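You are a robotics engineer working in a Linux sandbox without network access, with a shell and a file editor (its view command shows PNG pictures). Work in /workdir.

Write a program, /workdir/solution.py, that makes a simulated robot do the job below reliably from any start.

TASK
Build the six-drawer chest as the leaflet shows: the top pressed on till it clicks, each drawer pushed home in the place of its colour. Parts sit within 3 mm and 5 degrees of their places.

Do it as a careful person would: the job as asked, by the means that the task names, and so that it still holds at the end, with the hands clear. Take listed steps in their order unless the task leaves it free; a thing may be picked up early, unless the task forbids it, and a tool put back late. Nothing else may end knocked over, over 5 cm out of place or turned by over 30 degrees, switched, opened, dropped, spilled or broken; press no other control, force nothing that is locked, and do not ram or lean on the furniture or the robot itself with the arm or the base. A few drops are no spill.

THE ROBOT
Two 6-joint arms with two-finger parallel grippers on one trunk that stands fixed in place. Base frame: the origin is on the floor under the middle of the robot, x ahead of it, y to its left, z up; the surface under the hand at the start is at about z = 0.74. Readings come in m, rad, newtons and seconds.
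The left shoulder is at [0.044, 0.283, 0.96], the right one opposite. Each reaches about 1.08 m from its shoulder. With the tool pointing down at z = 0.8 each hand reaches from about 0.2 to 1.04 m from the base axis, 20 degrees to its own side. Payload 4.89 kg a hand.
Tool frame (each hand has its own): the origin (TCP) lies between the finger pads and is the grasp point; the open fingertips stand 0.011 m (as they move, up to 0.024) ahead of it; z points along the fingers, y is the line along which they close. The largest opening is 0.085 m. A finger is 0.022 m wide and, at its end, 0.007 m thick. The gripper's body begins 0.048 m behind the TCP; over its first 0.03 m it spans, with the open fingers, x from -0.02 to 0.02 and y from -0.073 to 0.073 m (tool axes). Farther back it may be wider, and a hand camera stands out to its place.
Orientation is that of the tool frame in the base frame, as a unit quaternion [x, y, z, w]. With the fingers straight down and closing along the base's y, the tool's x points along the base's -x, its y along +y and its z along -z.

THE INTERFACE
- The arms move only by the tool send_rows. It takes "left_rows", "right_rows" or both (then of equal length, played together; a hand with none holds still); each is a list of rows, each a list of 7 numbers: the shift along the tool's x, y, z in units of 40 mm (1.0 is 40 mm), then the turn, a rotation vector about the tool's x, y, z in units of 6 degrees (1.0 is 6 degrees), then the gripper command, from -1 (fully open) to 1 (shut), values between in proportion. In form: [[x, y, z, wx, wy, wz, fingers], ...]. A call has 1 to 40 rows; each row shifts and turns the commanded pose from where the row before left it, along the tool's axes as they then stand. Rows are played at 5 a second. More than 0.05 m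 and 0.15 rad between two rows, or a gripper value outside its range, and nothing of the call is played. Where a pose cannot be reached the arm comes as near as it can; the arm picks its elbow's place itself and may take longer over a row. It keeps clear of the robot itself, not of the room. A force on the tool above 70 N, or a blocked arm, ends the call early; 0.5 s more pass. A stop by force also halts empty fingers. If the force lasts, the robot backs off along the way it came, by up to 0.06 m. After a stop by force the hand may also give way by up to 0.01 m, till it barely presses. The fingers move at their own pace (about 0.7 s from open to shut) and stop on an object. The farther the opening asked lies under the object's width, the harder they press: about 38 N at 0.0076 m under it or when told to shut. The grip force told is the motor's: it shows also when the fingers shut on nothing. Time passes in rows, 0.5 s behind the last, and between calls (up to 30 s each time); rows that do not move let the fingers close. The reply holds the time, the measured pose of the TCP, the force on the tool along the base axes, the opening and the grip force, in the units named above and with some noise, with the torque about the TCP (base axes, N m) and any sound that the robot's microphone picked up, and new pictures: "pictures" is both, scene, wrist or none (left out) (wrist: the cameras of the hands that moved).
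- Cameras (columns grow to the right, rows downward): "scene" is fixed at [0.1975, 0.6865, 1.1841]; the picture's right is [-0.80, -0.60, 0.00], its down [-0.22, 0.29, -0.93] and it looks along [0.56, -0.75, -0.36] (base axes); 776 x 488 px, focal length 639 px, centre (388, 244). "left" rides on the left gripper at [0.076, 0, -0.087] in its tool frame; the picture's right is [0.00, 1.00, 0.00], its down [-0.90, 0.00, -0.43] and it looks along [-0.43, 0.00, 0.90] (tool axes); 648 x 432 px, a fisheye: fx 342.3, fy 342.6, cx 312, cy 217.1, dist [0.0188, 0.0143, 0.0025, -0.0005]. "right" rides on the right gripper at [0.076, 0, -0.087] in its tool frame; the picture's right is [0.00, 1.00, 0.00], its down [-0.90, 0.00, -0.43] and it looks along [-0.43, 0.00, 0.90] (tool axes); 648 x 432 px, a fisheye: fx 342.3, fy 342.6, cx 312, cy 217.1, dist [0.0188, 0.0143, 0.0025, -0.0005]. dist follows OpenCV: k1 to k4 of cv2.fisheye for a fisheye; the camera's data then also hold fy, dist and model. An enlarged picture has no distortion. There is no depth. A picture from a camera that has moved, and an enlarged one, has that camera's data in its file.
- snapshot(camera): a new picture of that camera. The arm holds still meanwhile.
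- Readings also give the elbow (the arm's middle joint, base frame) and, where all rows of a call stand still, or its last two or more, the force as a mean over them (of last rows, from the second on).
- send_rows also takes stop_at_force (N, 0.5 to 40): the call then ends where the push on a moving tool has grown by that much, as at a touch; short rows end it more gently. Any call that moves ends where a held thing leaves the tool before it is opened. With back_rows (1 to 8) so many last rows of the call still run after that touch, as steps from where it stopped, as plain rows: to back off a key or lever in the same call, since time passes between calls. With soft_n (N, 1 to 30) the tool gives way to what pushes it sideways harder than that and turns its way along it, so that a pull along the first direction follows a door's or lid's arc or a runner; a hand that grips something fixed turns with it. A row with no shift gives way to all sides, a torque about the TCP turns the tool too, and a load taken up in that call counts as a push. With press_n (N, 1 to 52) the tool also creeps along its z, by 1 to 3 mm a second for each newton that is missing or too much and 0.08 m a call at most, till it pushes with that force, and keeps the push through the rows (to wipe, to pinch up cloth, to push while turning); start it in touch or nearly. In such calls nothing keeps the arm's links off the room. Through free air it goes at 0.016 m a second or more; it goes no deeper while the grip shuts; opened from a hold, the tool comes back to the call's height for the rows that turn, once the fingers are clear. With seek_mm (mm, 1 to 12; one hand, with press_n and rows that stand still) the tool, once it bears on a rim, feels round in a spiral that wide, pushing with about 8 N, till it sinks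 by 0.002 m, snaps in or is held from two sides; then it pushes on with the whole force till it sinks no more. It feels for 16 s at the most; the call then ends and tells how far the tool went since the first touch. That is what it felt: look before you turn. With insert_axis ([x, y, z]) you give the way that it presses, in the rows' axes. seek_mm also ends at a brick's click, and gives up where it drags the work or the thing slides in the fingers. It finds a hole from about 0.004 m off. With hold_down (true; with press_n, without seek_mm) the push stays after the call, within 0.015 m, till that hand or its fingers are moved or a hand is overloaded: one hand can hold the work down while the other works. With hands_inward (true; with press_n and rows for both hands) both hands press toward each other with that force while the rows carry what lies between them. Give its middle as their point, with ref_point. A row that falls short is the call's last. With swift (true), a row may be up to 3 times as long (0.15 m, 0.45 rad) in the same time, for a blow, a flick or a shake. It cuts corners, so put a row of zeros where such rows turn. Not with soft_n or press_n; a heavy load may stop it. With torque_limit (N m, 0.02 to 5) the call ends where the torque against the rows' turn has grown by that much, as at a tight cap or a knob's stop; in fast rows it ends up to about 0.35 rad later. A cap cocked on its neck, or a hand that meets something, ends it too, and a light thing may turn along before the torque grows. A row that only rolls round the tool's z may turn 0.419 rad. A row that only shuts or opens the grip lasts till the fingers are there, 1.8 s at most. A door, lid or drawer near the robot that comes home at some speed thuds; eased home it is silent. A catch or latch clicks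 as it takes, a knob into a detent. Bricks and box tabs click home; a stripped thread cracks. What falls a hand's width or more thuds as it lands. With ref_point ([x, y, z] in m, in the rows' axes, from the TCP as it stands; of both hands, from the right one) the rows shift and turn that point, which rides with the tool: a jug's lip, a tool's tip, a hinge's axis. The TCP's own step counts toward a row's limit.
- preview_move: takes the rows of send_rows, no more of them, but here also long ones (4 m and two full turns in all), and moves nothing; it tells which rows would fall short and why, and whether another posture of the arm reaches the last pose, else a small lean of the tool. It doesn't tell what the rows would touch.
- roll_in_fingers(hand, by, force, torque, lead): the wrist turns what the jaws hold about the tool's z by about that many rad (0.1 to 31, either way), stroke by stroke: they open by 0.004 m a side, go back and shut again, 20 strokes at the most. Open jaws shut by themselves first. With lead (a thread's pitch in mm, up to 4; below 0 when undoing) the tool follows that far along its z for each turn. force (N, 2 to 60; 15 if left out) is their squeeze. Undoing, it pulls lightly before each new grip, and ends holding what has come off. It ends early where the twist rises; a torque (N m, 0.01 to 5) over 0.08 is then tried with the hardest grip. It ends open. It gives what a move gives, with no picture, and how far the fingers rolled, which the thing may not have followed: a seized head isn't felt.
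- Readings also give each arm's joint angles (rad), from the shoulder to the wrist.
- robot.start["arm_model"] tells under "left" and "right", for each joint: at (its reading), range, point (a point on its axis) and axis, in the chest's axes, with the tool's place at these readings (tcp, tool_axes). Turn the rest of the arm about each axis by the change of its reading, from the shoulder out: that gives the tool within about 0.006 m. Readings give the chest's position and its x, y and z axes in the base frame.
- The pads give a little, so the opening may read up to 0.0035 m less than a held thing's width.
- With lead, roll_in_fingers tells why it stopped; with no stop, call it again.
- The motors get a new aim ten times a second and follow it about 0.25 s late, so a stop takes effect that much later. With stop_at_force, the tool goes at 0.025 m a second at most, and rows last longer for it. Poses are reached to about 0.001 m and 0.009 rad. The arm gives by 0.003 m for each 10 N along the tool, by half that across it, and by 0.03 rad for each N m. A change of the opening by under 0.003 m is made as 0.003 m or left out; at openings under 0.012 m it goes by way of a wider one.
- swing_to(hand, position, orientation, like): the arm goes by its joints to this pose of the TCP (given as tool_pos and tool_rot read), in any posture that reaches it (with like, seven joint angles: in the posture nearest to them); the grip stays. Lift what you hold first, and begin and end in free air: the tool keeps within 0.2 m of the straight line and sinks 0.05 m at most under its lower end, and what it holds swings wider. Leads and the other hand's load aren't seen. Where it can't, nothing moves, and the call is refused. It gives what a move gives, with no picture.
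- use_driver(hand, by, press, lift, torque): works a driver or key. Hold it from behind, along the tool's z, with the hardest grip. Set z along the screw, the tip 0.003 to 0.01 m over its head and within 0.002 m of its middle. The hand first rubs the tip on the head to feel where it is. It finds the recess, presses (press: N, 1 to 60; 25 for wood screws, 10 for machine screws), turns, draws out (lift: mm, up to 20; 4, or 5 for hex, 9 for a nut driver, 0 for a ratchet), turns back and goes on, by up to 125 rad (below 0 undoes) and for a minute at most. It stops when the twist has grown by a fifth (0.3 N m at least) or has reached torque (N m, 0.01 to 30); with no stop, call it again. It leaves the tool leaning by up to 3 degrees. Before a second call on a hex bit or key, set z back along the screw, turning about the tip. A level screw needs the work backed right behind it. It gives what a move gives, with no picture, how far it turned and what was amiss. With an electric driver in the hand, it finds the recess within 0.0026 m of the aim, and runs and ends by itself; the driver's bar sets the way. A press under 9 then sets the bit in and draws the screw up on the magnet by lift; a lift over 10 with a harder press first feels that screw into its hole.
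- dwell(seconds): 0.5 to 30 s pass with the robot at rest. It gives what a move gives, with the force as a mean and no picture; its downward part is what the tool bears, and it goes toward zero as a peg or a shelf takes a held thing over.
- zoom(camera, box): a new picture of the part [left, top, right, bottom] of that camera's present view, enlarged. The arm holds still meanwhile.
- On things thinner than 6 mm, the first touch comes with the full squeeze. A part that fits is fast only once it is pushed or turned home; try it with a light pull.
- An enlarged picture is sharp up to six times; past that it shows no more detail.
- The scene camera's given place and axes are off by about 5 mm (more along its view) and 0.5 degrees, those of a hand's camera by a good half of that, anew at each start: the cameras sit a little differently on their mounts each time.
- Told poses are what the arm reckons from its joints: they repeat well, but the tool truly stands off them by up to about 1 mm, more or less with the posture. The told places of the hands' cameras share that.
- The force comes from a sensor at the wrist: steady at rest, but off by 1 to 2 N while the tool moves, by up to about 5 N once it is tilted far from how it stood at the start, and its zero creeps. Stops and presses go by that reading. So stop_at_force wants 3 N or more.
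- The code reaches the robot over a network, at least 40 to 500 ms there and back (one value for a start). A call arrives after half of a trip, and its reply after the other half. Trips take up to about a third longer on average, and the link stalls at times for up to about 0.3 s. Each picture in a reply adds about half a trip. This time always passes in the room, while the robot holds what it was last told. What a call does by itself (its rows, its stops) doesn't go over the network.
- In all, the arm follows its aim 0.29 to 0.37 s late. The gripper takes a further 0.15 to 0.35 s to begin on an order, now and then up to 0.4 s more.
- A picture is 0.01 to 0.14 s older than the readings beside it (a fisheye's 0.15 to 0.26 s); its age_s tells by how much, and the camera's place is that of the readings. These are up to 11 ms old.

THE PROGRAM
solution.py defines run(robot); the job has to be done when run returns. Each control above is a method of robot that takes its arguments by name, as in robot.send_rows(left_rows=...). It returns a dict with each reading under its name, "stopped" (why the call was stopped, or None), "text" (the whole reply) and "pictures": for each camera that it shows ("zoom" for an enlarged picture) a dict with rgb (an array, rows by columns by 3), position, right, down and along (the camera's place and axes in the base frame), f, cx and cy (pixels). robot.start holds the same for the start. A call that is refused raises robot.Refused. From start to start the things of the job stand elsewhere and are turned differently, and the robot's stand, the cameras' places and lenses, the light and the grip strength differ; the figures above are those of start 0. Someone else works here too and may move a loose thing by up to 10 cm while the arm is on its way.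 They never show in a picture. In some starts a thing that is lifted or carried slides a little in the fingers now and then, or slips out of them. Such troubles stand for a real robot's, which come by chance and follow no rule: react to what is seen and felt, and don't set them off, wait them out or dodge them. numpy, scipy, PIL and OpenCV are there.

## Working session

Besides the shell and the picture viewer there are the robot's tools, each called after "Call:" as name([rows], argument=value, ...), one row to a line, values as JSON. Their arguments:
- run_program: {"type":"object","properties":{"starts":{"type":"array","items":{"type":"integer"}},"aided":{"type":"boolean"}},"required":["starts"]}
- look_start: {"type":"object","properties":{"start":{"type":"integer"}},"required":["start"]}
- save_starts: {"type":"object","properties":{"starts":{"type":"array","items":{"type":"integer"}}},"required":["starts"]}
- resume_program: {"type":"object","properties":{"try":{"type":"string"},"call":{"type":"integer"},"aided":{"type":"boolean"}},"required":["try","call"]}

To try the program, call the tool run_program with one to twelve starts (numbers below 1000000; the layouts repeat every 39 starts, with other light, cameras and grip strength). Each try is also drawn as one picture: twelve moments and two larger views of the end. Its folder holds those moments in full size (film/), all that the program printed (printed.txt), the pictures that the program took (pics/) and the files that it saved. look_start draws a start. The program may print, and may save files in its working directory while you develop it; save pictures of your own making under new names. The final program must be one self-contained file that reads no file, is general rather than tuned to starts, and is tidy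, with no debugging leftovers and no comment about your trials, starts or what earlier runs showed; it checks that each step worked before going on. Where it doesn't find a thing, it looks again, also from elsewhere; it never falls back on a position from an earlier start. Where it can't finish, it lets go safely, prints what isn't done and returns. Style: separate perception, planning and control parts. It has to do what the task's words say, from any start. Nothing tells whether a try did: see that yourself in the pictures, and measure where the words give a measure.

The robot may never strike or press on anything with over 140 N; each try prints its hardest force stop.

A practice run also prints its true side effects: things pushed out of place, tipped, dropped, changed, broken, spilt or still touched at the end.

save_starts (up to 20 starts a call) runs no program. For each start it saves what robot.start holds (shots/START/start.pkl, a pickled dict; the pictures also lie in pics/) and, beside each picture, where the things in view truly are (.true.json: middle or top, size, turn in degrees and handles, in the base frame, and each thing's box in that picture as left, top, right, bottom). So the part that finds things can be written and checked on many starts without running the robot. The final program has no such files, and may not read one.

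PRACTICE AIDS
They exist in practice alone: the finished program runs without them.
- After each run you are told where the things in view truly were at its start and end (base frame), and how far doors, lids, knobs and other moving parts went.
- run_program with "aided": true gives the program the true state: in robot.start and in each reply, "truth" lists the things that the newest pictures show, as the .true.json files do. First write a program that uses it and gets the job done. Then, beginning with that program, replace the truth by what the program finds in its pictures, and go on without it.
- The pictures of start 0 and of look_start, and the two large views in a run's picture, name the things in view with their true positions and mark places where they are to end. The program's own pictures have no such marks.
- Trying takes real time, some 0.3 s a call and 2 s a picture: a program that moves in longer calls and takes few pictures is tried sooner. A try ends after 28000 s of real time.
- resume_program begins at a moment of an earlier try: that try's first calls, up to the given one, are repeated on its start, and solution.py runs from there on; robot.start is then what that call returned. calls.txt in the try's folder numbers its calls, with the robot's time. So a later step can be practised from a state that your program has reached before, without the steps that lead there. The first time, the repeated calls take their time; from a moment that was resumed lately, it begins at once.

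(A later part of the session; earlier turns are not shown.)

```bash
cd /workdir && cat src/p0_geometry.py src/p1_shapes.py
```

```text
"""Builds the six-drawer chest from its kit, in the order of the leaflet.

Lengths are in millimetres, angles in degrees, forces in newtons. A pose is a 4x4 matrix in the
robot's base frame unless it is said to be relative to something else.

The parts of the program: geometry, the kit's and the gripper's shapes, perception, planning,
control, and the job itself.
"""
import copy
import functools
import itertools
from dataclasses import dataclass

import cv2
import numpy as np
from scipy.spatial.transform import Rotation


class Trouble(Exception):
    """A step did not work; the message says what was seen or felt."""


class Lost(Trouble):
    """A part is no longer in the fingers."""

    def __init__(self, name, hand, last_pose):
        super().__init__(f"the {name} slipped out of the {hand} hand")
        self.last_pose = last_pose


# ======================================================================================
# Geometry
# ======================================================================================

def pose(position=(0, 0, 0), rotation=np.eye(3)):
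    matrix = np.eye(4)
    matrix[:3, :3], matrix[:3, 3] = rotation, position
    return matrix


def shift(x=0.0, y=0.0, z=0.0):
    return pose((x, y, z))


def turn(x=0.0, y=0.0, z=0.0):
    return pose(rotation=Rotation.from_rotvec([x, y, z], degrees=True).as_matrix())


def inverse(matrix):
    return pose(-matrix[:3, 3] @ matrix[:3, :3], matrix[:3, :3].T)


def about(pivot, motion):
    """The motion, done about a pivot instead of the origin."""
    return pose(pivot) @ motion @ pose(-np.asarray(pivot, float))


def transform(matrix, points):
    return np.asarray(points, float) @ matrix[:3, :3].T + matrix[:3, 3]


def offset(start, end):
    """The shift and the rotation vector from one pose to another, in the axes of the first."""
    step = inverse(start) @ end
    return step[:3, 3], Rotation.from_matrix(step[:3, :3]).as_rotvec(degrees=True)


def unit(vectors):
    return vectors / (np.linalg.norm(vectors, axis=-1, keepdims=True) + 1e-9)


def heading(matrix):
    return np.degrees(np.arctan2(matrix[1, 0], matrix[0, 0]))


def wrap(angle):
    return (angle + 180) % 360 - 180


def spread(half_width, step):
    """Evenly spaced values about zero."""
    count = int(round(half_width / step))
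    return np.arange(-count, count + 1) * float(step)


def grid(*values):
    """All combinations of the values, one to a row."""
    return np.array(list(itertools.product(*values)), float)


def tool_pose(point, yaw, pitch):
    """Fingers down at the point, leaning by pitch toward the direction yaw and closing across it."""
    return pose(point) @ turn(z=yaw) @ turn(y=180 - pitch)


CORNER_SIGNS = grid((-1, 1), (-1, 1), (-1, 1))


class Boxes:
    """A set of oriented boxes."""

    def __init__(self, centres, axes, halves):
        self.centres, self.axes, self.halves = centres, axes, halves

    @staticmethod
    def spanning(spans):
        """Boxes given by their x, y and z ranges."""
        spans = np.array(spans, float).reshape(-1, 3, 2)
        return Boxes(spans.mean(2), np.tile(np.eye(3), (len(spans), 1, 1)), np.ptp(spans, axis=2) / 2)

    @staticmethod
    def joined(sets):
        sets = [Boxes.spanning([]), *sets]
        return Boxes(*(np.concatenate([getattr(boxes, field) for boxes in sets])
                       for field in ("centres", "axes", "halves")))

    def at(self, matrix):
        return Boxes(transform(matrix, self.centres), matrix[:3, :3] @ self.axes, self.halves)

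    def corners(self):
        reach = np.einsum("nij,nkj->nki", self.axes, self.halves[:, None] * CORNER_SIGNS)
        return (self.centres[:, None] + reach).reshape(-1, 3)

    def distances(self, points):
        """A lower bound on how far each point lies outside all the boxes."""
        nearest = np.full(len(points), np.inf)
        for centre, axes, half in zip(self.centres, self.axes, self.halves):
            nearest = np.minimum(nearest, (np.abs(axes.T @ (points - centre).T) - half[:, None]).max(0))
        return nearest

    def hide(self, points, eye):
        """Which of the points the boxes hide from the eye."""
        hidden = np.zeros(len(points), bool)
        rays = points - eye
        for centre, axes, half in zip(self.centres, self.axes, self.halves - 0.04):
            origin = (eye - centre) @ axes
            pace = 1 / (axes.T @ rays.T + 1e-9)
            first, second = (-half - origin)[:, None] * pace, (half - origin)[:, None] * pace
            enter, leave = np.minimum(first, second).max(0), np.maximum(first, second).min(0)
            hidden |= (enter < leave) & (enter > 0) & (enter < 1)
        return hidden

    def clearance(self, other, enough=60.0):
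        """A lower bound on the distance to other boxes, by separating axes; negative on overlap."""
        between = other.centres[None] - self.centres[:, None]
        along = np.abs(np.einsum("mij,nmi->nmj", other.axes, between)) - other.halves
        near = along.max(2, initial=-np.inf) - np.linalg.norm(self.halves, axis=1)[:, None] < enough
        mine, theirs = np.nonzero(near)
        if not len(mine):
            return enough
        own, foreign = self.axes[mine].swapaxes(1, 2), other.axes[theirs].swapaxes(1, 2)
        crossed = np.cross(own[:, :, None], foreign[:, None]).reshape(-1, 9, 3)
        axes = np.concatenate([own, foreign, crossed], 1)
        length = np.linalg.norm(axes, axis=2)
        gaps = (np.abs(axes @ between[mine, theirs][..., None])
                - np.abs(axes @ self.axes[mine]) @ self.halves[mine][..., None]
                - np.abs(axes @ other.axes[theirs]) @ other.halves[theirs][..., None])[..., 0]
        gaps = np.where(length > 1e-3, gaps / np.maximum(length, 1e-3), -np.inf)
        return min(gaps.max(1).min(), enough)
# ======================================================================================
# Shapes of the kit's parts and of the gripper
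# ======================================================================================

def sharp_edges(spans, step=2.0):
    """Points along the edges of a union of boxes.

    Each row holds a point, the edge's direction, the normals of the two faces that meet there,
    and 1 where the edge is convex.
    """
    spans = np.sort(np.array(spans, float), axis=2)
    low, high = spans[..., 0], spans[..., 1]
    axes = np.eye(3)
    rows = []
    for span, axis, ends in itertools.product(spans, range(3), itertools.product((0, 1), repeat=2)):
        across = [(axis + 1) % 3, (axis + 2) % 3]
        count = int(np.ptp(span[axis]) / step)
        points = np.zeros((count, 3))
        points[:, axis] = span[axis, 0] + (np.arange(count) + 0.5) / max(count, 1) * np.ptp(span[axis])
        points[:, across] = span[across, ends]
        sides = np.array([(a * axes[across[0]], b * axes[across[1]]) for a in (-1, 1) for b in (-1, 1)])
        probes = (points[:, None] + 0.03 * sides.sum(1))[:, :, None]
        filled = ((probes > low) & (probes < high)).all(3).any(2)
        for point, quarters in zip(points, filled):
            if quarters.sum() == 1:
                rows.append([*point, *axes[axis], *-sides[quarters.argmax()].ravel(), 1])
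            elif quarters.sum() == 3:
                rows.append([*point, *axes[axis], *sides[quarters.argmin()].ravel(), 0])
    return np.unique(np.round(rows, 3), axis=0)


def both_sides(spans):
    """The boxes and their mirror images across y = 0."""
    return [(x, (side * y[0], side * y[1]), z) for x, y, z in spans for side in (-1, 1)]


def corner_frames(boxes):
    """A pose at each corner of the boxes' larger faces, with x and y along the two edges."""
    frames = []
    for centre, half, signs in ((*box, signs) for box in zip(boxes.centres, boxes.halves) for signs in CORNER_SIGNS):
        for first, second in itertools.permutations(-np.diag(signs)[half > 14], 2):
            frames.append(pose(centre + signs * half, np.array([first, second, np.cross(first, second)]).T))
    return np.array(frames)


class Shape:
    """A kind of part.

    spans are its sharp-edged boxes and rounded those whose edges show less exactly in a picture;
    chamfered tells which points of the edges a chamfer takes away; hull stands for it in clearance
    checks; inner points lie in one plane and have its look, grey, white or tinted, from any side;
    marks are points and directions of edges that only one of its two ends has; pinches are boxes
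    that the fingers can squeeze, each along one axis; half a turn about a symmetric axis changes nothing.
    """

    def __init__(self, name, spans, inner, rounded=(), hull=None, marks=(), chamfered=None, look="grey",
                 pinches=(), symmetric=()):
        self.name, self.look, self.pinches = name, look, pinches
        self.solid = Boxes.spanning([*spans, *rounded])
        self.hull = Boxes.spanning(hull) if hull else self.solid
        self.inner = grid(*inner)
        self.centre = self.inner.mean(0)
        self.normal = 1.0 * (np.ptp(self.inner, axis=0) == 0)
        self.marks = np.array(marks, float).reshape(-1, 6)
        edges = sharp_edges(spans)
        if chamfered:
            edges = edges[~chamfered(edges[:, 0], np.abs(edges[:, 1]), edges[:, 2])]
        self.edges = np.vstack([edges[:, :6], self.marks])
        self.all_edges = np.vstack([self.edges, sharp_edges(rounded)[:, :6]]) if rounded else self.edges
        convex = edges[edges[:, 12] > 0]
        self.outline = convex[np.random.default_rng(0).permutation(len(convex))[:240]]
        self.corners = corner_frames(self.hull)
        self.half_turns = [about(self.hull.centres[0], turn(*180 * axis)) for axis in np.eye(3)]
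        self.symmetries = [np.eye(4), *(self.half_turns[axis] for axis in symmetric)]

    def outer_edges(self, direction, depth):
        """The edges that lie within some depth of the end that points this way."""
        along = self.edges[:, :3] @ direction
        return self.edges[along > along.max() - depth]


TABLE_HEIGHT = 740.0
BOARD_THICKNESS = 12.0
FLOOR = 10.0                        # top of the frame's base
POST_TOP = 130.0
POST_ROWS = (-65.8, 0.0, 65.8)
FRONT = -61.35                      # face of the front posts
COLUMNS = (32.9, -32.9)             # middles of the left and the right opening
RIB_TOPS = (48.0, 89.0)
SHELF_THICKNESS = 3.0
LIP = 5.0                           # hangs down from a shelf's front edge
RISER_HEIGHT = 12.0                 # shelves lie this high above the kit's board
RACK_HEIGHT = 20.0


def frame_shape():
    """The frame; its origin is under the middle of its base, and x points to its back."""
    posts, mouth = (FLOOR, POST_TOP), (FLOOR, POST_TOP - 2)
    base = ((-61.3, 61.3), (-79.8, 79.8), (0, FLOOR))
    spans, hull = [base], [base]
    for y, (outer, wide, narrow, inner) in itertools.product(
            POST_ROWS, ((FRONT, -52.7, -51.9, -45.85), (52.35, 49.7, 48.85, 42.85))):
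        hull.append(((outer, inner), (y - 4.5, y + 4.5), posts))
        spans += [((outer, wide), (y - 4.5, y + 4.5), posts), ((wide, narrow), (y - 2.92, y + 2.92), mouth)]
        for side in (-1, 1):
            spans += [((wide, inner), (y + side * 2.92, y + side * 4.5), posts),
                      ((narrow, inner), (y + side * 2.07, y + side * 2.92), mouth)]
    spans += both_sides([((48.35, 61.35), (75.75, 79.8), posts), ((48.35, 52.55), (70.3, 75.75), posts),
                         ((56.65, 61.35), (70.3, 75.75), posts)])
    pins_and_blocks = both_sides([((-59.8, -54.8), (63.3, 68.3), (POST_TOP, POST_TOP + 8)),
                                  ((-71, -62), (68, 89), (0, 8)), ((-62, -50), (80.3, 89), (0, 8)),
                                  ((62, 71), (68, 89), (0, 8)), ((50, 62), (80.3, 89), (0, 8))])
    hull += both_sides([((48.35, 61.35), (70.3, 79.8), posts)]) + pins_and_blocks
    return Shape("frame", spans, ((-45, 0, 45), (-55, -25, 25, 55), (FLOOR,)), pins_and_blocks, hull)


FRAME = frame_shape()

# The two kinds of plate have their origin in the middle of the lower edge and x along it.
UPRIGHT_BODY = ((-44, 44), (-4.5, 4.5), (1.3, 118))
UPRIGHT = Shape(
    "upright",
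    [UPRIGHT_BODY, ((-50, 50), (-1.5, 1.5), (1.3, 118)), *(((-42.5, 42.5), (-9.5, 9.5), (z, z + 2.6)) for z in (34, 75))],
    inner=((-38, 0, 38), (0,), (50, 85, 112)), rounded=[((-48, 48), (-0.5, 0.5), (0, 1.3))], symmetric=[2],
    pinches=[(UPRIGHT_BODY, 1), (((-41, 41), (-9.5, 9.5), (34, 79)), 2)])
BACK_SHEET = ((-75.5, 75.5), (-1.5, 1.5), (0, 118))
BACK = Shape("back sheet", [BACK_SHEET], inner=((-65, 0, 65), (0,), (50, 85, 112)),
             pinches=[(BACK_SHEET, 1)], symmetric=[0, 1, 2])

TOP_PLATE, HANDLE = ((-61.4, 61.4), (-79.8, 79.8), (0, 3)), ((-8.4, 5.6), (-40, 40), (26, 36))
TOP = Shape(
    "top", [TOP_PLATE], inner=((-50, 0, 50), (-68, -30, 30, 68), (1.5,)),
    rounded=[HANDLE, *both_sides([((-6.4, 3.6), (27, 37), (3, 26))])], pinches=[(HANDLE, 0), (TOP_PLATE, 2)],
    marks=[(-57.3 + 3 * np.cos(a), y + 3 * np.sin(a), z, -np.sin(a), np.cos(a), 0)
           for y in (-65.8, 65.8) for z in (0, 3) for a in np.radians(np.arange(0, 360, 30))])

# Shelves and drawers have their origin at the lower front edge of what slides in, and x to the back.
SHELF_PLATE, SHELF_LIP = ((0, 114), (-27.6, 27.6), (0, SHELF_THICKNESS)), ((0, 2), (-27.6, 27.6), (-LIP, 0))
SHELF = Shape(
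    "shelf", [SHELF_PLATE, SHELF_LIP], pinches=[(SHELF_PLATE, 1), (SHELF_PLATE, 2), (SHELF_LIP, 0)],
    inner=((8, 40, 74, 106), (-20, 0, 20), (SHELF_THICKNESS / 2,)), look="white",
    chamfered=lambda x, y, z: (x > 109) & (y > 23),
    marks=[(110 + 4 * t, side * (27.6 - 2.3 * t), z, 0.867, -side * 0.498, 0)
           for side in (-1, 1) for z in (0, SHELF_THICKNESS) for t in (0.35, 0.5, 0.65)])
KNOB = ((-18.4, -2.4), (-9, 9), (13, 23))
DRAWER_BODY, DRAWER_FRONT = ((0, 112), (-26.9, 26.9), (0, 30)), ((-2.4, 0), (-29.75, 29.75), (0, 36))
DRAWER_BACK, DRAWER_SIDES = ((106, 112), (-26.9, 26.9), (3, 30)), both_sides([((0, 106), (24.4, 26.9), (3, 30))])
DRAWER = Shape(
    "drawer", [((0, 112), (-26.9, 26.9), (0, 3)), DRAWER_BACK, DRAWER_FRONT, *DRAWER_SIDES],
    inner=((6, 38, 72, 104), (-20, 0, 20), (22,)), rounded=[KNOB], hull=[DRAWER_BODY, DRAWER_FRONT, KNOB],
    look="tinted", chamfered=lambda x, y, z: (x > 107) & (y > 23),
    pinches=[(DRAWER_BODY, 1), (DRAWER_BODY, 2), *((side, 1) for side in DRAWER_SIDES)])
DRAWER_COLOURS = ("red", "yellow", "blue")
KIT = {DRAWER: 6, UPRIGHT: 3, BACK: 1, TOP: 1, SHELF: 4}

# The board, the racks and the risers, relative to the parts that come on them.
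STANDS = {FRAME: [((-231, 109), (-430, 430), (-BOARD_THICKNESS, 0))],
          UPRIGHT: both_sides([((-30, 30), (5, 15), (0, RACK_HEIGHT))]),
          BACK: both_sides([((-41, 41), (2, 12), (0, RACK_HEIGHT))]),
          SHELF: [((18, 102), (-17, 17), (-RISER_HEIGHT, 0))]}
# The leaflet leans back on a stand; this is the space around it, relative to its drawing of the finished chest.
LEAFLET = Boxes.spanning([((-42, 150), (-250, 190), (-70, 285))]).at(turn(y=28))


@dataclass(eq=False)
class Body:
    """One part, where it was last seen."""
    shape: Shape
    pose: np.ndarray
    colour: str = "grey"
    seat: np.ndarray = None         # its place relative to the frame, once it is built in

    @property
    def name(self):
        return self.shape.name if self.colour == "grey" else f"{self.colour} {self.shape.name}"

    @property
    def centre(self):
        return transform(self.pose, self.shape.centre)

    @property
    def hull(self):
        return self.shape.hull.at(self.pose)

    @property
    def solid(self):
        return self.shape.solid.at(self.pose)


def assembled(parts):
    """The shape of the frame with parts built in; of theirs, it has the edges that have no play."""
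    shape = copy.copy(FRAME)
    shape.solid = Boxes.joined([FRAME.solid, *(part.shape.solid.at(part.seat) for part in parts)])
    for part in parts:
        if part.shape in (TOP, SHELF):
            edges = part.shape.edges[part.shape.edges[:, 4] > 0.999]
            shape.edges = np.vstack([shape.edges, edges + (*part.seat[:3, 3], 0, 0, 0)])
    return shape


FULL_OPENING = 85.2


def fingertip(opening):
    """How far the fingertips stand ahead of the TCP; they swing on links of 57 mm."""
    return 57 * np.sqrt(1 - (opening / 114 - 0.096) ** 2) - 32.2


def gripper_boxes(opening):
    """The gripper with its camera and the wrist behind it, in the tool frame."""
    inner, tip = opening / 2, fingertip(opening)
    width = np.interp(opening, (0, 21, 59, 85), (63, 66, 70, 76))
    fingers = both_sides([((-11, 11), (inner, inner + 7.5), (tip - 6, tip)),
                          ((-11, 11), (inner, inner + 13.5), (tip - 38, tip - 6)),
                          ((-15, 15), (inner, inner + 22), (tip - 45, tip - 38)),
                          ((-20, 20), (inner, inner + 34), (-48, tip - 45))])
    return Boxes.spanning(fingers + [
        ((-20, 20), (-width, width), (-78, -48)), ((-32, 32), (-width, width), (-103, -78)),
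        ((-40, 40), (-40, 40), (-182, -103)), ((-60, 60), (-60, 60), (-302, -182)),
        ((-58, -33), (-19, 19), (-122, -82)),
        ((63, 102), (-16, 16), (-118, -81)), ((30, 63), (-16, 16), (-118, -97))])
```

```bash
cd /workdir && cat src/p7_build.py src/p4_control.py
```

```text
class Builder:
    """Carries out the steps of the leaflet."""

    ATTEMPTS = 6

    def __init__(self, robot):
        self.cell = Cell(robot)
        self.scene, self.survey, self.handler = self.cell.scene, Survey(self.cell), Handler(self.cell)
        self.done = {}              # for each finished step's title, the arm and the part
        self.clicks_before_top = 0

    def at(self, relative):
        return self.scene.frame.pose @ relative

    def carry_out(self, step):
        """Builds one part in, or checks one that was built in before.

        After trouble it frees the hands, looks at all parts afresh and tries again.
        """
        arm, part = self.done.pop(step.title, (None, None))
        for attempt in range(self.ATTEMPTS):
            try:
                if attempt:
                    self.stand_down()
                if part is None or part.seat is None:
                    if attempt:
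                        checkpoint(self.cell, "stood down")  # DBG
                        self.survey.find_parts()
                        checkpoint(self.cell, "surveyed again")  # DBG
                    arm, part = self.set_in(step)
                self.bring_home(arm, part, step)
                self.done[step.title] = arm, part
                return
            except Trouble as trouble:
                print(f"{step.title}: {trouble}")
                debug_print("TROUBLE", trouble)  # DBG
                if STOP_AT_TROUBLE: raise  # DBG
        raise Trouble(f"{step.title} did not go in")

    def set_in(self, step):
        """Fetches a part and leaves it in or on its place; gives the arm and the part."""
        insert = {TOP: self.insert_top, SHELF: self.feed_in, DRAWER: self.feed_in}.get(step.shape, self.insert_plate)
        arm = self.fetch(step)
        part = arm.held
        checkpoint(self.cell, "fetched")  # DBG
        try:
            insert(arm, step)
        except Lost as lost:
            if np.linalg.norm(offset(self.at(step.seat), lost.last_pose)[0]) > 125:
                raise
            print(f"{step.title}: {lost} at its place")
            part.pose = lost.last_pose
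            self.handler.release(arm, away=70 * step.outward)
        return arm, part

    def stand_down(self):
        """Puts down what a hand holds, and brings both hands away from the work."""
        arms = self.cell.arms.values()
        for arm in arms:
            if arm.held:
                try:
                    self.handler.put_back(arm)
                except Trouble as trouble:
                    print(f"On putting a part back: {trouble}")
        for arm in arms:
            if arm.held:
                self.handler.lay_down(arm)
        for arm in arms:
            self.cell.park(arm)

    def withdraw(self):
        """Ends with empty hands, clear of the work; a hand that cannot put its part down lets go where it is."""
        for attempt in range(3):
            try:
                for arm in self.cell.arms.values():
                    if arm.held and attempt == 2:
                        self.handler.release(arm)
                return self.stand_down()
            except Trouble as trouble:
                print(f"On withdrawing: {trouble}")

    def fetch(self, step):
        """Takes up a part for the step, one that has fallen first, so that it can be carried in; gives the arm.

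        A drawer that no hand can take the right way round is first put down in front of the chest.
        """
        scene, handler = self.scene, self.handler
        parts = [part for part in scene.loose() if step.suits(part)]
        if not parts:
            raise Trouble("the part for it is not to be seen")
        if step.shape in (SHELF, DRAWER):
            parts = self.clear_lane(step) or parts
        grips, places = BUILDING_GRIPS[step.shape], [self.at(step.seat) @ place for place in way_in(step)]
        for level in (False, True):
            group = [part for part in parts if scene.rests_level(part) == level]
            arm = handler.take(group, grips, places)
            if not arm and group and step.shape is DRAWER:
                drawer = handler.move_drawer(group, scene.free_places([*map(self.at, TURNING_PLACES)], group))
                arm = drawer and handler.take([drawer], grips, places)
            arm = arm or handler.take_and_pass(group, grips, places)
            if not arm and group and step.shape is BACK:
                arm = handler.scoop_and_pass(*group, grips, places)
            if arm:
                return arm
        raise Trouble("no hand can take the part where it lies and bring it to its place")

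    def clear_lane(self, step):
        """Moves aside the drawers that lie in front of the step's opening, but for one that is to go in there."""
        space = lane(step).at(self.scene.frame.pose)
        blocking = [part for part in self.scene.loose() if part.shape is DRAWER and part.hull.clearance(space) < 0]
        wanted = [part for part in blocking if step.suits(part)][:1]
        for drawer in blocking:
            if drawer not in wanted:
                places = self.scene.free_places([*map(self.at, SPARE_PLACES)], [drawer], space)
                if not self.handler.move_drawer([drawer], places):
                    raise Trouble(f"no hand can move the {drawer.name} out of the way")
        return wanted

    def insert_plate(self, arm, step):
        part, handler, seat = arm.held, self.handler, step.seat
        self.thread(arm, seat, [self.at(seat) @ place for place in way_in(step)])
        # The fingers cannot follow the back sheet quite to the floor; it slides down the last bit by itself.
        lowest = -1.5 if step.shape is UPRIGHT else next(
            (z for z in range(40) if handler.room(arm, arm.tool_for(self.at(seat) @ shift(z=z)), 14, part) > 1.5), 40)
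        met = arm.feel(arm.tool_for(self.at(seat) @ shift(z=lowest)), force=8, step=5)
        debug_print("  down", lowest, met, describe(inverse(self.at(seat)) @ part.pose), arm.force)  # DBG
        handler.release(arm, arm.grip.width + 12, (0, 0, 40))

    def thread(self, arm, seat, places):
        """Threads the held plate into its two grooves, one corner after the other."""
        part, helper = arm.held, self.cell.other(arm)
        half = part.shape.solid.halves[:, 0].max()
        corners = np.array([(-half, 0, 0), (half, 0, 0)])
        hand_end = np.sign(arm.grip.tool[0, 3] - 1)
        tilt = np.degrees(1.75 / half)

        def entering(along, aside, height, tilt):
            """The plate over the grooves, with the corner under the hand lower than the other."""
            return (self.at(seat) @ shift(-hand_end * along, aside, POST_TOP - FLOOR + height)
                    @ about((hand_end * half, 0, 0), turn(y=hand_end * tilt)))

        self.cell.travel(arm, arm.tool_for(entering(0, 0, 18, tilt)))
        across = -helper.side * (80 if part.shape is UPRIGHT else 40)
        self.cell.go_to_view(helper, entering(0, 0, 30, 0)[:3, 3], 300, across, 40)
        region = transform(entering(0, 0, 0, 0), grid((-half - 15, half + 15), (-15, 15), (-30, 125)))
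        self.handler.gauge(arm, region, helper, places)
        for aside in (0, 0, 0.4, -0.4, 0.8, -0.8):
            arm.move(arm.tool_for(entering(0.7, aside, 4, tilt)), step=10)
            self.handler.gauge(arm, region, helper, places)
            arm.settle(entering(0.7, aside, 3, tilt), corners, (0.4, 0.25, 0.6))
            stages = ((0.7, -4.5, tilt), (-0.7, -4.5, tilt), (-0.3, -7, 0), (0, -20, 0))
            met = arm.feel(*(arm.tool_for(entering(along, aside, height, lean)) for along, height, lean in stages), force=3.5, step=1)
            debug_print("  threaded", not met, transform(inverse(entering(0, 0, 0, 0)) @ part.pose, corners).round(2).tolist(), arm.force)  # DBG
            if not met:
                return
            arm.move(shift(z=entering(0, 0, 8, 0)[2, 3] - part.pose[2, 3]) @ arm.aim, step=4)
            self.handler.gauge(arm, region, helper, places)
        raise Trouble(f"the {part.name} does not go into its grooves")

    def insert_top(self, arm, step):
        """Lowers the top onto its two pins."""
        part, helper = arm.held, self.cell.other(arm)
        holes = grid((-57.3,), (-65.8, 65.8), (0,))
        region = transform(self.at(step.seat), grid((-65, 65), (-85, 85), (-50, 25)))
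        self.cell.travel(arm, arm.tool_for(self.at(step.seat) @ shift(z=24)))
        self.cell.go_to_view(helper, self.at(step.seat)[:3, 3], 300, -80 * helper.side, 40)
        self.clicks_before_top = self.cell.clicks
        for x, y in ((0, 0), (0, 0), (0.6, 0), (-0.6, 0), (0, 0.6), (0, -0.6)):
            self.handler.gauge(arm, region, helper, [self.at(step.seat)])
            arm.settle(self.at(step.seat) @ shift(x, y, 11), holes, (0.5, 0.5, 1))
            arm.feel(arm.tool_for(self.at(step.seat) @ shift(x, y, -2)), force=5, step=1)
            debug_print("  down", describe(inverse(self.at(step.seat)) @ part.pose), arm.force)  # DBG
            self.handler.gauge(arm, region, helper)
            if np.abs(transform(inverse(self.at(step.seat)) @ part.pose, holes) - holes).max() < 3:
                return self.handler.release(arm, away=(0, 0, 40))
            arm.move(shift(z=15) @ arm.aim, step=5)
        raise Trouble("the top does not go onto its pins")

    def feed_in(self, arm, step):
        """Feeds a shelf or a drawer into its opening, as far as the fingers can follow."""
        part = arm.held
        start, ready, *inward = feeding_path(step)
        region = transform(self.at(step.seat), grid((-110, 0), (-60, 60), (-12, 75)))
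        self.handler.lower(arm, self.at(step.seat) @ start)
        for aside, higher in ((0, 0), (0, 0), (0, 1), (0, -1), (0.8, 0), (-0.8, 0)):
            self.handler.gauge(arm, region, places=[self.at(step.seat) @ place for place in way_in(step)])
            opening = self.at(step.seat) @ shift(0, aside, higher)
            arm.settle(opening @ ready, grid((0, 112), (0,), (0,)), (1, 0.5, 0.7))
            met = arm.feel(*(arm.tool_for(opening @ place) for place in inward), force=4, step=3)
            debug_print("  slid", met, describe(inverse(self.at(step.seat)) @ part.pose), arm.force)  # DBG
            if not met:
                arm.feel(shift(z=0.3 - inward[-1][2, 3] - higher) @ arm.aim, force=3, step=2)
                return self.handler.release(arm, away=(-70, 0, 10))
            arm.move(shift(x=(opening @ start)[0, 3] - part.pose[0, 3]) @ arm.aim, step=5)
        raise Trouble(f"the {part.name} does not go into its opening")

    def standing_out(self, arm, part, step):
        """Looks how far a part stands out of its seat; zero where it is home."""
        scene, seat = self.scene, self.at(step.seat)
        expected = float(np.clip(offset(seat, part.pose)[0] @ step.outward, 0, 70))
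        distances = [0 if part.shape is BACK else expected, *range(0, 72, 8)]
        outer_end = part.shape.outer_edges(step.outward, 45)[:, :3]
        region = np.vstack([transform(seat @ pose(out * step.outward), outer_end) for out in (-25, expected + 25)])
        self.cell.park(self.cell.other(arm))
        for yaw, pitch in ((-20 * arm.side, 20), (0, 35), (20 * arm.side, 20), (-45 * arm.side, 35)):
            self.cell.go_to_view(arm, region.mean(0), 260, yaw, pitch)
            chest, seen = scene.chest(part), Body(part.shape, seat)
            views = [self.cell.look(arm, region)]
            there = fit_inserted(seen, step.seat, step.outward, distances, chest, views, scene.loose(part))
            distance, angle = offset(chest.pose @ step.seat, seen.pose)
            out = distance @ step.outward
            debug_print("  seat", part.name, float(there), describe(inverse(chest.pose @ step.seat) @ seen.pose), "frame", describe(chest.pose))  # DBG
            debug_draw("seat " + part.name, views, [seen, chest], scene.loose(part))  # DBG
            if there and np.linalg.norm(distance - out * step.outward) < 4 and np.linalg.norm(angle) < 4:
                out *= out > step.tolerance
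                part.seat = step.seat @ pose(out * step.outward)
                scene.move_frame(chest.pose)
                return out
        part.seat = None
        raise Trouble(f"the {part.name} is not seen in its place")

    def top_clicked(self):
        return self.cell.clicks > self.clicks_before_top

    def bring_home(self, arm, part, step):
        """Pushes a part till it is seen to sit in its place, and the top till it clicks as well."""
        for attempt in range(4):
            out = self.standing_out(arm, part, step)
            if not out and (part.shape is not TOP or self.top_clicked()):
                return
            self.push(arm, part, step, out, attempt)
        raise Trouble(f"the {part.name} does not go home")

    def push(self, arm, part, step, out, attempt):
        """Pushes a part home with the shut fingers, harder at each attempt."""
        def tool(distance):
            return self.at(step.seat) @ pose(distance * step.outward) @ touch

        touch = max(pushing_poses(part.shape), key=lambda each: round(min(
            self.handler.ease_at(arm, part, [self.at(step.seat) @ pose(distance * step.outward) @ each
                                             for distance in (0, out + 20)], 0), 2), 1))
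        arm.set_opening(0)
        self.cell.travel(arm, tool(out + 20))
        arm.feel(tool(3), force=5 + 3 * attempt, step=4)
        met = arm.feel(tool(-0.7), force=4 + 3 * attempt, step=1)
        debug_print("  pushed", met, (inverse(self.at(step.seat)) @ arm.tool @ inverse(touch))[:3, 3].round(1), arm.force)  # DBG
        if part.shape is TOP and not self.top_clicked():
            arm.press((0, 0, -15 - 4 * attempt), force=40)
        part.pose = self.at(step.seat)
        arm.move(tool(55), step=15)
        arm.set_opening(68)


def run(robot):
    robot = debug_robot(robot)  # DBG
    builder = Builder(robot)
    steps = []
    if STATE: builder.survey.run = lambda: restore(builder, STATE)  # DBG
    try:
        builder.survey.run()
        checkpoint(builder.cell, "surveyed")  # DBG
        steps = leaflet_steps(builder.scene.colours)
        # Work on one drawer may shift another, so they are all gone over a second time.
        for step in steps + [step for step in steps if step.shape is DRAWER]:
            if step.title in builder.done and len(builder.done) < 15: continue  # DBG
            debug_print("STEP", step.title, step.colour)  # DBG
            builder.carry_out(step)
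            checkpoint(builder.cell, "placed")  # DBG
    except Trouble as trouble:
        print(f"Stopping: {trouble}")
        if STOP_AT_TROUBLE: raise  # DBG
    builder.withdraw()
    left_over = [step.title for step in steps if step.title not in builder.done] if steps else ["the whole chest"]
    print(f"Not done: {', '.join(left_over)}" if left_over else "The chest is built.")
# ======================================================================================
# Control
# ======================================================================================

class Arm:
    """One arm with its gripper and camera."""

    GIVE = 0.4                      # how far the arm has yielded when a light touch has stopped it

    def __init__(self, robot, hand):
        self.robot, self.hand = robot, hand
        self.side = 1 if hand == "left" else -1
        self.reach = Reach(robot.start["arm_model"][hand], robot.start["chest position"])
        self.clicks = 0             # how many were heard during this arm's moves
        self._read(robot.start)
        self.aim = self.tool        # the commanded pose, from which the next row starts
        self.command = -1.0
        self.camera = Camera(robot, hand, self.tool)
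        self.held = None
        self.in_hand = None         # the held part's pose relative to the tool
        self.grip = None
        self.taken_from = None      # where the held part rested
        self.dice = np.random.default_rng(1)

    def _read(self, reply):
        def value(name):
            return np.asarray(reply[f"{self.hand}_{name}"], float)

        self.tool = pose(1000 * value("tool_pos"), Rotation.from_quat(value("tool_rot")).as_matrix())
        self.force = value("mean force" if f"{self.hand}_mean force" in reply else "ft_force")
        self.opening = float(np.clip(1000 * value("finger_gap"), 0, FULL_OPENING))
        self.clicks += any(sound in reply["text"].partition("heard:")[2] for sound in ("snap", "click"))

    def hold(self, body):
        self.held, self.in_hand = body, inverse(self.tool) @ body.pose

    def tool_for(self, part_pose):
        """The tool pose that puts the held part there."""
        return part_pose @ inverse(self.in_hand)

    def present_grip(self):
        """The grip as the held part now sits in the fingers."""
        return self.grip.turned(inverse(self.grip.tool @ self.in_hand))

    def boxes(self, tool=None, opening=None):
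        tool = self.tool if tool is None else tool
        gripper = gripper_boxes(self.opening if opening is None else opening)
        return Boxes.joined([gripper.at(tool), self.reach.boxes(tool)])

    def _send(self, rows, aim, **options):
        """Plays rows that end at aim; gives the reason if the robot stopped them."""
        try:
            reply = self.robot.send_rows(**{f"{self.hand}_rows": rows}, pictures="none", **options)
        except self.robot.Refused as refusal:
            raise Trouble(f"a move of the {self.hand} arm was refused: {refusal}") from refusal
        self._read(reply)
        self.aim = self.tool if reply["stopped"] else aim
        debug_reply(self, reply)  # DBG
        if self.held:
            self.held.pose = self.tool @ self.in_hand
            too_thin_to_tell = self.grip.width < 7
            if "left the tool" in reply["text"] if too_thin_to_tell else self.opening < self.grip.width - 5:
                part, self.held = self.held, None
                part.pose = self.taken_from
                raise Lost(part.name, self.hand, self.tool @ self.in_hand)
        return reply["stopped"]

    def _play(self, poses, **options):
        for start in range(0, len(poses), 40):
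            tools = [self.aim, *poses[start:start + 40]]
            steps = np.array([np.concatenate(offset(*pair)) for pair in zip(tools, tools[1:])])
            steps = np.where(np.abs(steps) < 1e-6, 0, steps / (40, 40, 40, 6, 6, 6))
            stopped = self._send([[*step, self.command] for step in steps.tolist()], tools[-1], **options)
            if stopped:
                return stopped
        return None

    def _path(self, corners, step, angle_step, pause):
        poses = [self.aim]
        for corner in corners:
            poses += self.reach.between(poses[-1], corner, step, angle_step) + [corner] * pause
        return poses[1:] + poses[-1:] * (2 - pause)

    def move(self, *corners, step=None):
        """Goes through free air along straight lines."""
        step = step or (30 if self.held else 45)
        stopped = self._play(self._path(corners, step, min(step / 5, 8), 1))
        if stopped:
            raise Trouble(f"the {self.hand} arm was stopped: {stopped}")
        distance, angle = offset(self.aim, self.tool)
        if np.linalg.norm(distance) > 10:
            self.aim = self.tool
            raise Trouble(f"the {self.hand} arm fell short by {np.linalg.norm(distance):.0f} mm")
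        # Each landing scatters a little; only the part of the error that lasts is taken into the aim.
        share = 1.0 if np.linalg.norm(distance) > 1.5 or np.linalg.norm(angle) > 0.7 else 0.25
        self.aim = self.aim @ pose(share * distance) @ turn(*share * angle)

    def feel(self, *corners, force, step):
        """Goes along straight lines till it meets something; tells whether it did."""
        return bool(self._play(self._path(corners, step, max(step / 3, 0.4), 0), stop_at_force=force))

    def press(self, way, force):
        """Aims so far into what the tool touches, then eases off again."""
        start = self.aim
        self.feel(pose(way) @ start, force=force, step=2)
        self._play(self._path([start], 5, 1, 0))

    def settle(self, part_pose, points, tolerance, tries=10):
        """Brings points of the held part to within tolerance (its own axes) of where part_pose has them.

        The joints stick, so that small corrections do nothing: the arm steps off and lands afresh.
        """
        for attempt in range(tries):
            if attempt:
                signs = self.dice.choice((-1, 1), 3)
                aside = self.tool_for(part_pose @ shift(-1.5, 1.5 * signs[0], 1.5)) @ turn(*0.5 * signs)
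                self.move(aside, self.tool_for(part_pose), step=10)
            else:
                self.move(self.tool_for(part_pose), step=10)
            error = transform(inverse(part_pose) @ self.held.pose, points) - points
            if (np.abs(error) <= np.multiply(tolerance, 1 + 0.1 * attempt)).all():
                break
        debug_print("  settled after", attempt + 1, error.round(2).tolist())  # DBG

    def set_opening(self, opening):
        self.command = float(np.clip(1 - 2 * opening / FULL_OPENING, -1, 1))
        self._send([[0.0] * 6 + [self.command]], self.aim)

    def grasp(self, part, grip):
        """Shuts the fingers; tells whether they have the part between them."""
        self.set_opening(0)
        if abs(self.opening - grip.width + 1) > grip.doubt:
            self.set_opening(grip.opening)
            return False
        self.grip, self.taken_from = grip, part.pose
        part.pose = squared(part.pose, self.tool, grip)
        self.hold(part)
        return True

    def let_go(self, opening):
        self.held = None
        self.set_opening(opening)
```

```bash
cd /workdir && cat src/p6_handle.py
```

```text
class Handler:
    """Takes parts up, measures them in the fingers, passes them from hand to hand and puts them down.

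    A hold is a pair of an arm and a grip.
    """

    def __init__(self, cell):
        self.cell, self.scene = cell, cell.scene
        self.tried = set()          # grips that have had their turn on a fallen part

    def room(self, arm, tool, opening, part):
        """How clear the arm would be of the scene, but for the part, and of the other arm at its home."""
        boxes, other = arm.boxes(tool, opening), self.cell.other(arm)
        return min(boxes.clearance(self.scene.obstacles(part)), boxes.clearance(self.scene.walls) - 14,
                   boxes.clearance(other.boxes(self.cell.home(other))) - 35)

    def ease_at(self, arm, part, tools, opening):
        """How easily the arm can work on the part at the tool poses; negative if it cannot."""
        ease = min(6, *(arm.reach.spare(tool) / 8 for tool in tools))
        for tool in tools:
            if ease > 0:
                ease = min(ease, self.room(arm, tool, opening, part) - 1)
        return ease

    def ease(self, arm, part, grip, places):
        """How easily the arm can take the part by this grip and bring it to the places."""
        ease = self.ease_at(arm, part, [part.pose @ tool for tool in grip.approach(0, 18, 36, HOVER)], grip.opening)
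        if ease > 0 and self.room(arm, part.pose @ grip.tool, grip.width, part) < 0:
            return -1.0
        return min(ease, self.ease_at(arm, part, [place @ grip.tool for place in places], grip.width + 10)) if ease > 0 else ease

    def easiest(self, parts, grips, places):
        """The arm, part and grip that suit best, or None; of equals, the nearest part and the arm on its side."""
        def merit(arm, part, grip):
            distance = np.linalg.norm(offset(self.scene.frame.pose, part.pose)[0])
            liking = 1 + 0.02 * (arm is self.cell.nearer_arm(part.centre)) - distance / 5000
            return liking * grip.merit * self.ease(arm, part, grip, [lifted[part], *places])

        lifted = {part: self.scene.lifted_free(part) for part in parts}
        ways = list(itertools.product(self.cell.arms.values(), parts, grips))
        merits = [merit(*way) for way in ways]
        debug_print("  eases", np.round(merits, 1).tolist() if len(merits) < 20 else max(merits))  # DBG
        return ways[np.argmax(merits)] if ways and max(merits) > 0 else None

    def goals(self, part, grips, places):
        """The holds that can bring the part to the places; each maps to its grip and the half turn that it allows for."""
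        return {(arm, grip.turned(symmetry)): (grip, symmetry)
                for symmetry, grip, arm in itertools.product(part.shape.symmetries, grips, self.cell.arms.values())
                if self.ease_at(arm, part, [place @ grip.tool for place in places], grip.width + 10) > 0}

    def meeting(self, part, *holds):
        """A pose of the part over the board, as low as may be, where two holds can have it at once; else None."""
        def clear(place):
            tools = [[place @ tool for tool in grip.approach(0, HOVER)] for _, grip in holds]
            if any(arm.reach.spare(tool) < 15 for (arm, _), pair in zip(holds, tools) for tool in pair):
                return False
            links = [Boxes.joined(map(arm.reach.boxes, pair)) for (arm, _), pair in zip(holds, tools)]
            hands = [grip.swept.at(place) for _, grip in holds]
            return (Boxes.joined([*links, *hands, part.shape.hull.at(place)]).clearance(self.scene.obstacles(part), 25) > 20
                    and all(links[i].clearance(Boxes.joined([links[1 - i], hands[1 - i]]), 35) > 30 for i in (0, 1)))

        (left, left_grip), (right, right_grip) = sorted(holds, key=lambda hold: -hold[0].side)
        if left is right or left_grip.swept.clearance(right_grip.swept, 15) < 12:
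            return None
        x = self.scene.frame.pose[0, 3] - 160
        places = (shift(x, 0, self.scene.board_height + height) @ rotation @ pose(-part.shape.centre)
                  for rotation in meeting_turns(left_grip, right_grip) for height in (130, 180, 230))
        return next(filter(clear, places), None)

    def relay(self, part, firsts, goals):
        """The shortest chain of holds that passes the part from one of the firsts to one of the goals; else None."""
        chains = [[goal] for goal in goals]
        for _ in range(3):
            for first, chain in itertools.product(firsts, chains):
                if self.meeting(part, first, chain[0]) is not None:
                    return [first, *chain]
            longer = ([(self.cell.other(chain[0][0]), grip), *chain] for grip in all_grips(part.shape)[::5] for chain in chains[:6])
            chains = list(itertools.islice((chain for chain in longer if self.meeting(part, *chain[:2]) is not None), 40))
        return None

    def take(self, parts, grips, places):
        """Takes up one of the parts by one of the grips, such that it can be brought to the places; gives the arm or None."""
        way = self.easiest(parts, grips, places)
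        if way:
            self.pick(*way)
        return way and way[0]

    def take_and_pass(self, parts, grips, places):
        """The same, where a part has to be taken some other way first and passed from hand to hand."""
        for least_ease, part in itertools.product((2, 0), parts):
            goals, lifted = self.goals(part, grips, places), self.scene.lifted_free(part)
            firsts = ((arm, grip) for grip in all_grips(part.shape) for arm in self.cell.arms.values()
                      if grip not in self.tried and self.ease(arm, part, grip, [lifted]) > least_ease)
            chain = goals and self.relay(part, list(itertools.islice(firsts, 40)), goals)
            if chain:
                debug_print("  chain", [(arm.hand, describe(grip.tool), grip.width) for arm, grip in chain])  # DBG
                arm, grip = chain[0]
                if not self.scene.rests_level(part):
                    self.tried.add(grip)
                self.pick(arm, part, grip)
                return self.pass_on(arm, goals)
        return None

    def scoop_and_pass(self, sheet, grips, places):
        """The same for the back sheet, where it lies too flat for any grip."""
        goals = self.goals(sheet, grips, places)
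        for (askew, arc, square), arm in itertools.product(scoops(), self.cell.arms.values()):
            rising = [sheet.pose @ way for way in arc]
            if (askew not in self.tried and self.ease(arm, sheet, askew, [*rising, shift(z=HOVER) @ rising[-1]]) > 0
                    and self.relay(sheet, [(arm, square)], goals)):
                debug_print("  scoop", arm.hand, describe(sheet.pose @ askew.tool), askew.opening)  # DBG
                self.tried.add(askew)
                self.reach_for(arm, sheet, askew)
                self.close_in(arm, sheet, askew)
                debug_print("  jammed at", arm.opening, arm.force)  # DBG
                self.draw_out(arm, *(place @ askew.tool for place in rising))
                debug_print("  tipped", arm.opening, arm.force)  # DBG
                arm.grip, sheet.pose = square, arm.tool @ inverse(square.tool)
                arm.hold(sheet)
                self.draw_out(arm, shift(z=HOVER) @ arm.aim)
                self.check_hold(arm)
                return self.pass_on(arm, goals)
        return None

    def move_drawer(self, drawers, places):
        """Puts one of the drawers at the first of the places that a hand can bring it to; gives it, or None."""
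        across, by_wall = drawer_grips()
        for take, grips in ((self.take, across), (self.take, by_wall), (self.take_and_pass, across[::5])):
            by_relay = take == self.take_and_pass
            able = drawers if by_relay else [drawer for drawer in drawers if self.easiest([drawer], grips, [])]
            for place in places[:3 if by_relay else None] if able else ():
                arm = take(able, grips, [place, shift(z=HOVER) @ place])
                if arm:
                    drawer = arm.held
                    self.put_down(arm, place)
                    return drawer
        return None

    def still_there(self, arm, part):
        """Looks at a resting part once more; tells whether it is where it was thought to be."""
        view, others = self.cell.look(arm, part.hull.corners()), self.scene.without(part)
        seen = Body(part.shape, part.pose)
        rating = fit_resting(seen, [view], others, least=0.1)
        debug_print("  still there", part.name, round(rating, 2), describe(inverse(part.pose) @ seen.pose))  # DBG
        debug_draw("there " + part.name, [view], [seen], others)  # DBG
        if rating >= FOUND:
            if len(part.shape.marks):
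                right_way_round(seen, [view], others)
            part.pose = seen.pose
        return rating >= FOUND

    def close_in(self, arm, part, grip):
        """From a little way off, goes in and grips the part."""
        outside, goal = (part.pose @ tool for tool in grip.approach(HOVER, 0))
        arm.move(outside)
        met = arm.feel(goal, force=6, step=5)
        if met and np.linalg.norm(offset(arm.tool, goal)[0]) < 3:
            met = arm.feel(pose(1.5 * unit(outside[:3, 3] - goal[:3, 3])) @ arm.aim, force=6, step=1)
        if met or not arm.grasp(part, grip):
            arm.move(outside, step=15)
            raise Trouble(f"the {arm.hand} hand {'met something on its way to' if met else 'did not close on'} the {part.name}")

    def reach_for(self, arm, part, grip):
        self.cell.park(self.cell.other(arm))
        arm.set_opening(grip.opening)
        self.cell.travel(arm, part.pose @ grip.approach(HOVER)[0])

    def pick(self, arm, part, grip):
        """Grips a part and lifts it."""
        planned, level = part.pose, self.scene.rests_level(part)
        self.reach_for(arm, part, grip)
        if level and not (self.still_there(arm, part) and np.linalg.norm(offset(planned, part.pose)[0]) < 10):
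            raise Trouble(f"the {part.name} is no longer where it was")
        way = self.scene.lifted_free(part) @ inverse(part.pose)
        self.close_in(arm, part, grip)
        if level:
            arm.move(way @ arm.aim, step=12)
        else:
            self.draw_out(arm, way @ arm.aim)
        self.check_hold(arm)

    def draw_out(self, arm, *tools):
        """Raises a fallen part by feel."""
        part = arm.held
        if arm.feel(*tools, force=10, step=5):
            self.release(arm)
            raise Trouble(f"the {part.name} is caught where it lies")

    def check_hold(self, arm):
        part = arm.held
        if not self.measure(arm, part.hull.corners()) and arm.opening < 0.5:
            arm.let_go(arm.grip.opening)
            part.pose = arm.taken_from
            raise Trouble(f"the {part.name} did not come up with the fingers")

    def release(self, arm, opening=None, away=None):
        """Lets go and backs off, by default just as the hand closed in."""
        away = HOVER * arm.held.pose[:3, :3] @ arm.grip.outward if away is None else away
        arm.let_go(opening or arm.grip.opening)
        arm.move(pose(away) @ arm.aim, step=15)

    def pass_on(self, arm, goals):
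        """Passes the held part from hand to hand till one of the goals has it; gives that arm."""
        part = arm.held
        for _ in range(4):
            arm = self.hand_over(arm, goals)
            if (arm, arm.grip) in goals:
                arm.grip, symmetry = goals[arm, arm.grip]
                part.pose = part.pose @ symmetry
                arm.hold(part)
                return arm
        raise Trouble(f"the {part.name} does not come into a grip that suits")

    def hand_over(self, giver, goals):
        """Holds the part out, measures it there, and lets the other hand take it on its way to the goals; gives that arm."""
        def hold_out():
            chain = self.relay(part, [(giver, giver.present_grip())], goals)
            if not chain:
                raise Trouble(f"the other hand cannot take the {part.name} as it sits in the fingers")
            debug_print("  hold out", [(arm.hand, describe(grip.tool), grip.width) for arm, grip in chain], describe(self.meeting(part, *chain[:2])))  # DBG
            cell.travel(giver, giver.tool_for(self.meeting(part, *chain[:2])))
            return chain[1][1]

        cell, part, taker = self.cell, giver.held, self.cell.other(giver)
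        taker.set_opening(hold_out().opening)
        cell.go_to_view(taker, part.centre, 300, *facing_view(part, giver.boxes(), giver.side))
        self.gauge(giver, part.hull.corners(), taker)
        grip = hold_out()
        taker.set_opening(grip.opening)
        cell.travel(taker, part.pose @ grip.approach(HOVER)[0])
        self.close_in(taker, part, grip)
        taker.taken_from = giver.taken_from
        self.release(giver)
        cell.park(giver)
        return taker

    def lower(self, arm, place):
        """Brings the held part from above to a place near the board, feeling for what may have come to lie there."""
        above = arm.tool_for(shift(z=max(self.scene.board_height + 48 - place[2, 3], 0)) @ place)
        self.cell.travel(arm, above)
        if arm.feel(arm.tool_for(place), force=5, step=5):
            arm.move(above, step=15)
            raise Trouble(f"the {arm.held.name} met something on its way down")

    def put_down(self, arm, place):
        """Sets the held part on a place where it rests level."""
        part = arm.held
        self.lower(arm, shift(z=RACK_HEIGHT + 6) @ place)
        self.measure(arm, part.hull.corners())
        arm.settle(shift(z=RACK_HEIGHT + 4) @ place, part.shape.inner[[0, -1]], (1, 0.5, 1.5))
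        arm.feel(shift(z=place[2, 3] - 1 - part.pose[2, 3]) @ arm.aim, force=4, step=3)
        self.release(arm)
        part.pose = shift(*part.pose[:2, 3], place[2, 3]) @ turn(z=heading(part.pose))

    def lay_down(self, arm):
        """Sets the held part on a free spot of the board, as flat as the hand can bring it there."""
        part = arm.held
        for place in self.scene.laying_places(part, arm.in_hand):
            tools = [arm.tool_for(shift(z=z) @ place) for z in (0, HOVER)]
            if self.ease_at(arm, part, tools, arm.grip.opening) > 0:
                self.cell.travel(arm, tools[1])
                arm.feel(shift(z=-2) @ tools[0], force=4, step=3)
                return self.release(arm)
        raise Trouble(f"there is no room to lay the {part.name} down")

    def put_back(self, arm):
        """Returns the held part to a resting place, by way of the other hand if need be."""
        part = arm.held
        ways_down = [[place, shift(z=HOVER) @ place] for place in self.scene.resting_places(part, arm.taken_from)]
        for places in ways_down:
            if self.ease_at(arm, part, [*map(arm.tool_for, places)], arm.grip.opening) > -0.5:
                return self.put_down(arm, places[0])
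        for places in ways_down:
            goals = self.goals(part, FETCHING_GRIPS[part.shape], places)
            if goals:
                return self.put_down(self.pass_on(arm, goals), places[0])
        raise Trouble(f"there is no place to put the {part.name} back")

    def gauge(self, arm, points, helper=None, places=()):
        """Measures the held part, and checks that, as it sits in the fingers, it can be brought to the places."""
        part = arm.held
        if not self.measure(arm, points, helper):
            raise Trouble(f"the {part.name} is not seen where the fingers should have it")
        for tool in map(arm.tool_for, places):
            if arm.reach.spare(tool) < -Reach.SLACK / 2 or self.room(arm, tool, arm.opening, part) < 0:
                raise Trouble(f"the {part.name} sits askew in the fingers")

    def measure(self, arm, points, helper=None):
        """Measures the held part against the chest, in pictures of the given points; tells whether it was seen."""
        part, scene, chest = arm.held, self.scene, self.scene.chest()
        views = [self.cell.look(each, points) for each in (arm, helper) if each]
        seen = Body(part.shape, part.pose)
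        rating = fit_held(seen, arm.tool, arm.grip.outward, chest, views, scene.loose(part))
        debug_print("  gauge", part.name, round(rating, 2), "moved", describe(inverse(part.pose) @ seen.pose), "frame", describe(chest.pose))  # DBG
        debug_print("        part in frame", describe(inverse(chest.pose) @ seen.pose))  # DBG
        debug_draw("gauge " + part.name, views, [seen, chest], scene.loose(part))  # DBG
        if rating < FOUND:
            return False
        turned_over = np.linalg.norm(offset(part.pose, seen.pose)[1]) > 90
        scene.move_frame(chest.pose)
        part.pose = seen.pose
        arm.hold(part)
        if turned_over:
            arm.grip = arm.present_grip()
            raise Trouble(f"the {part.name} was taken the wrong way round")
        return True
```

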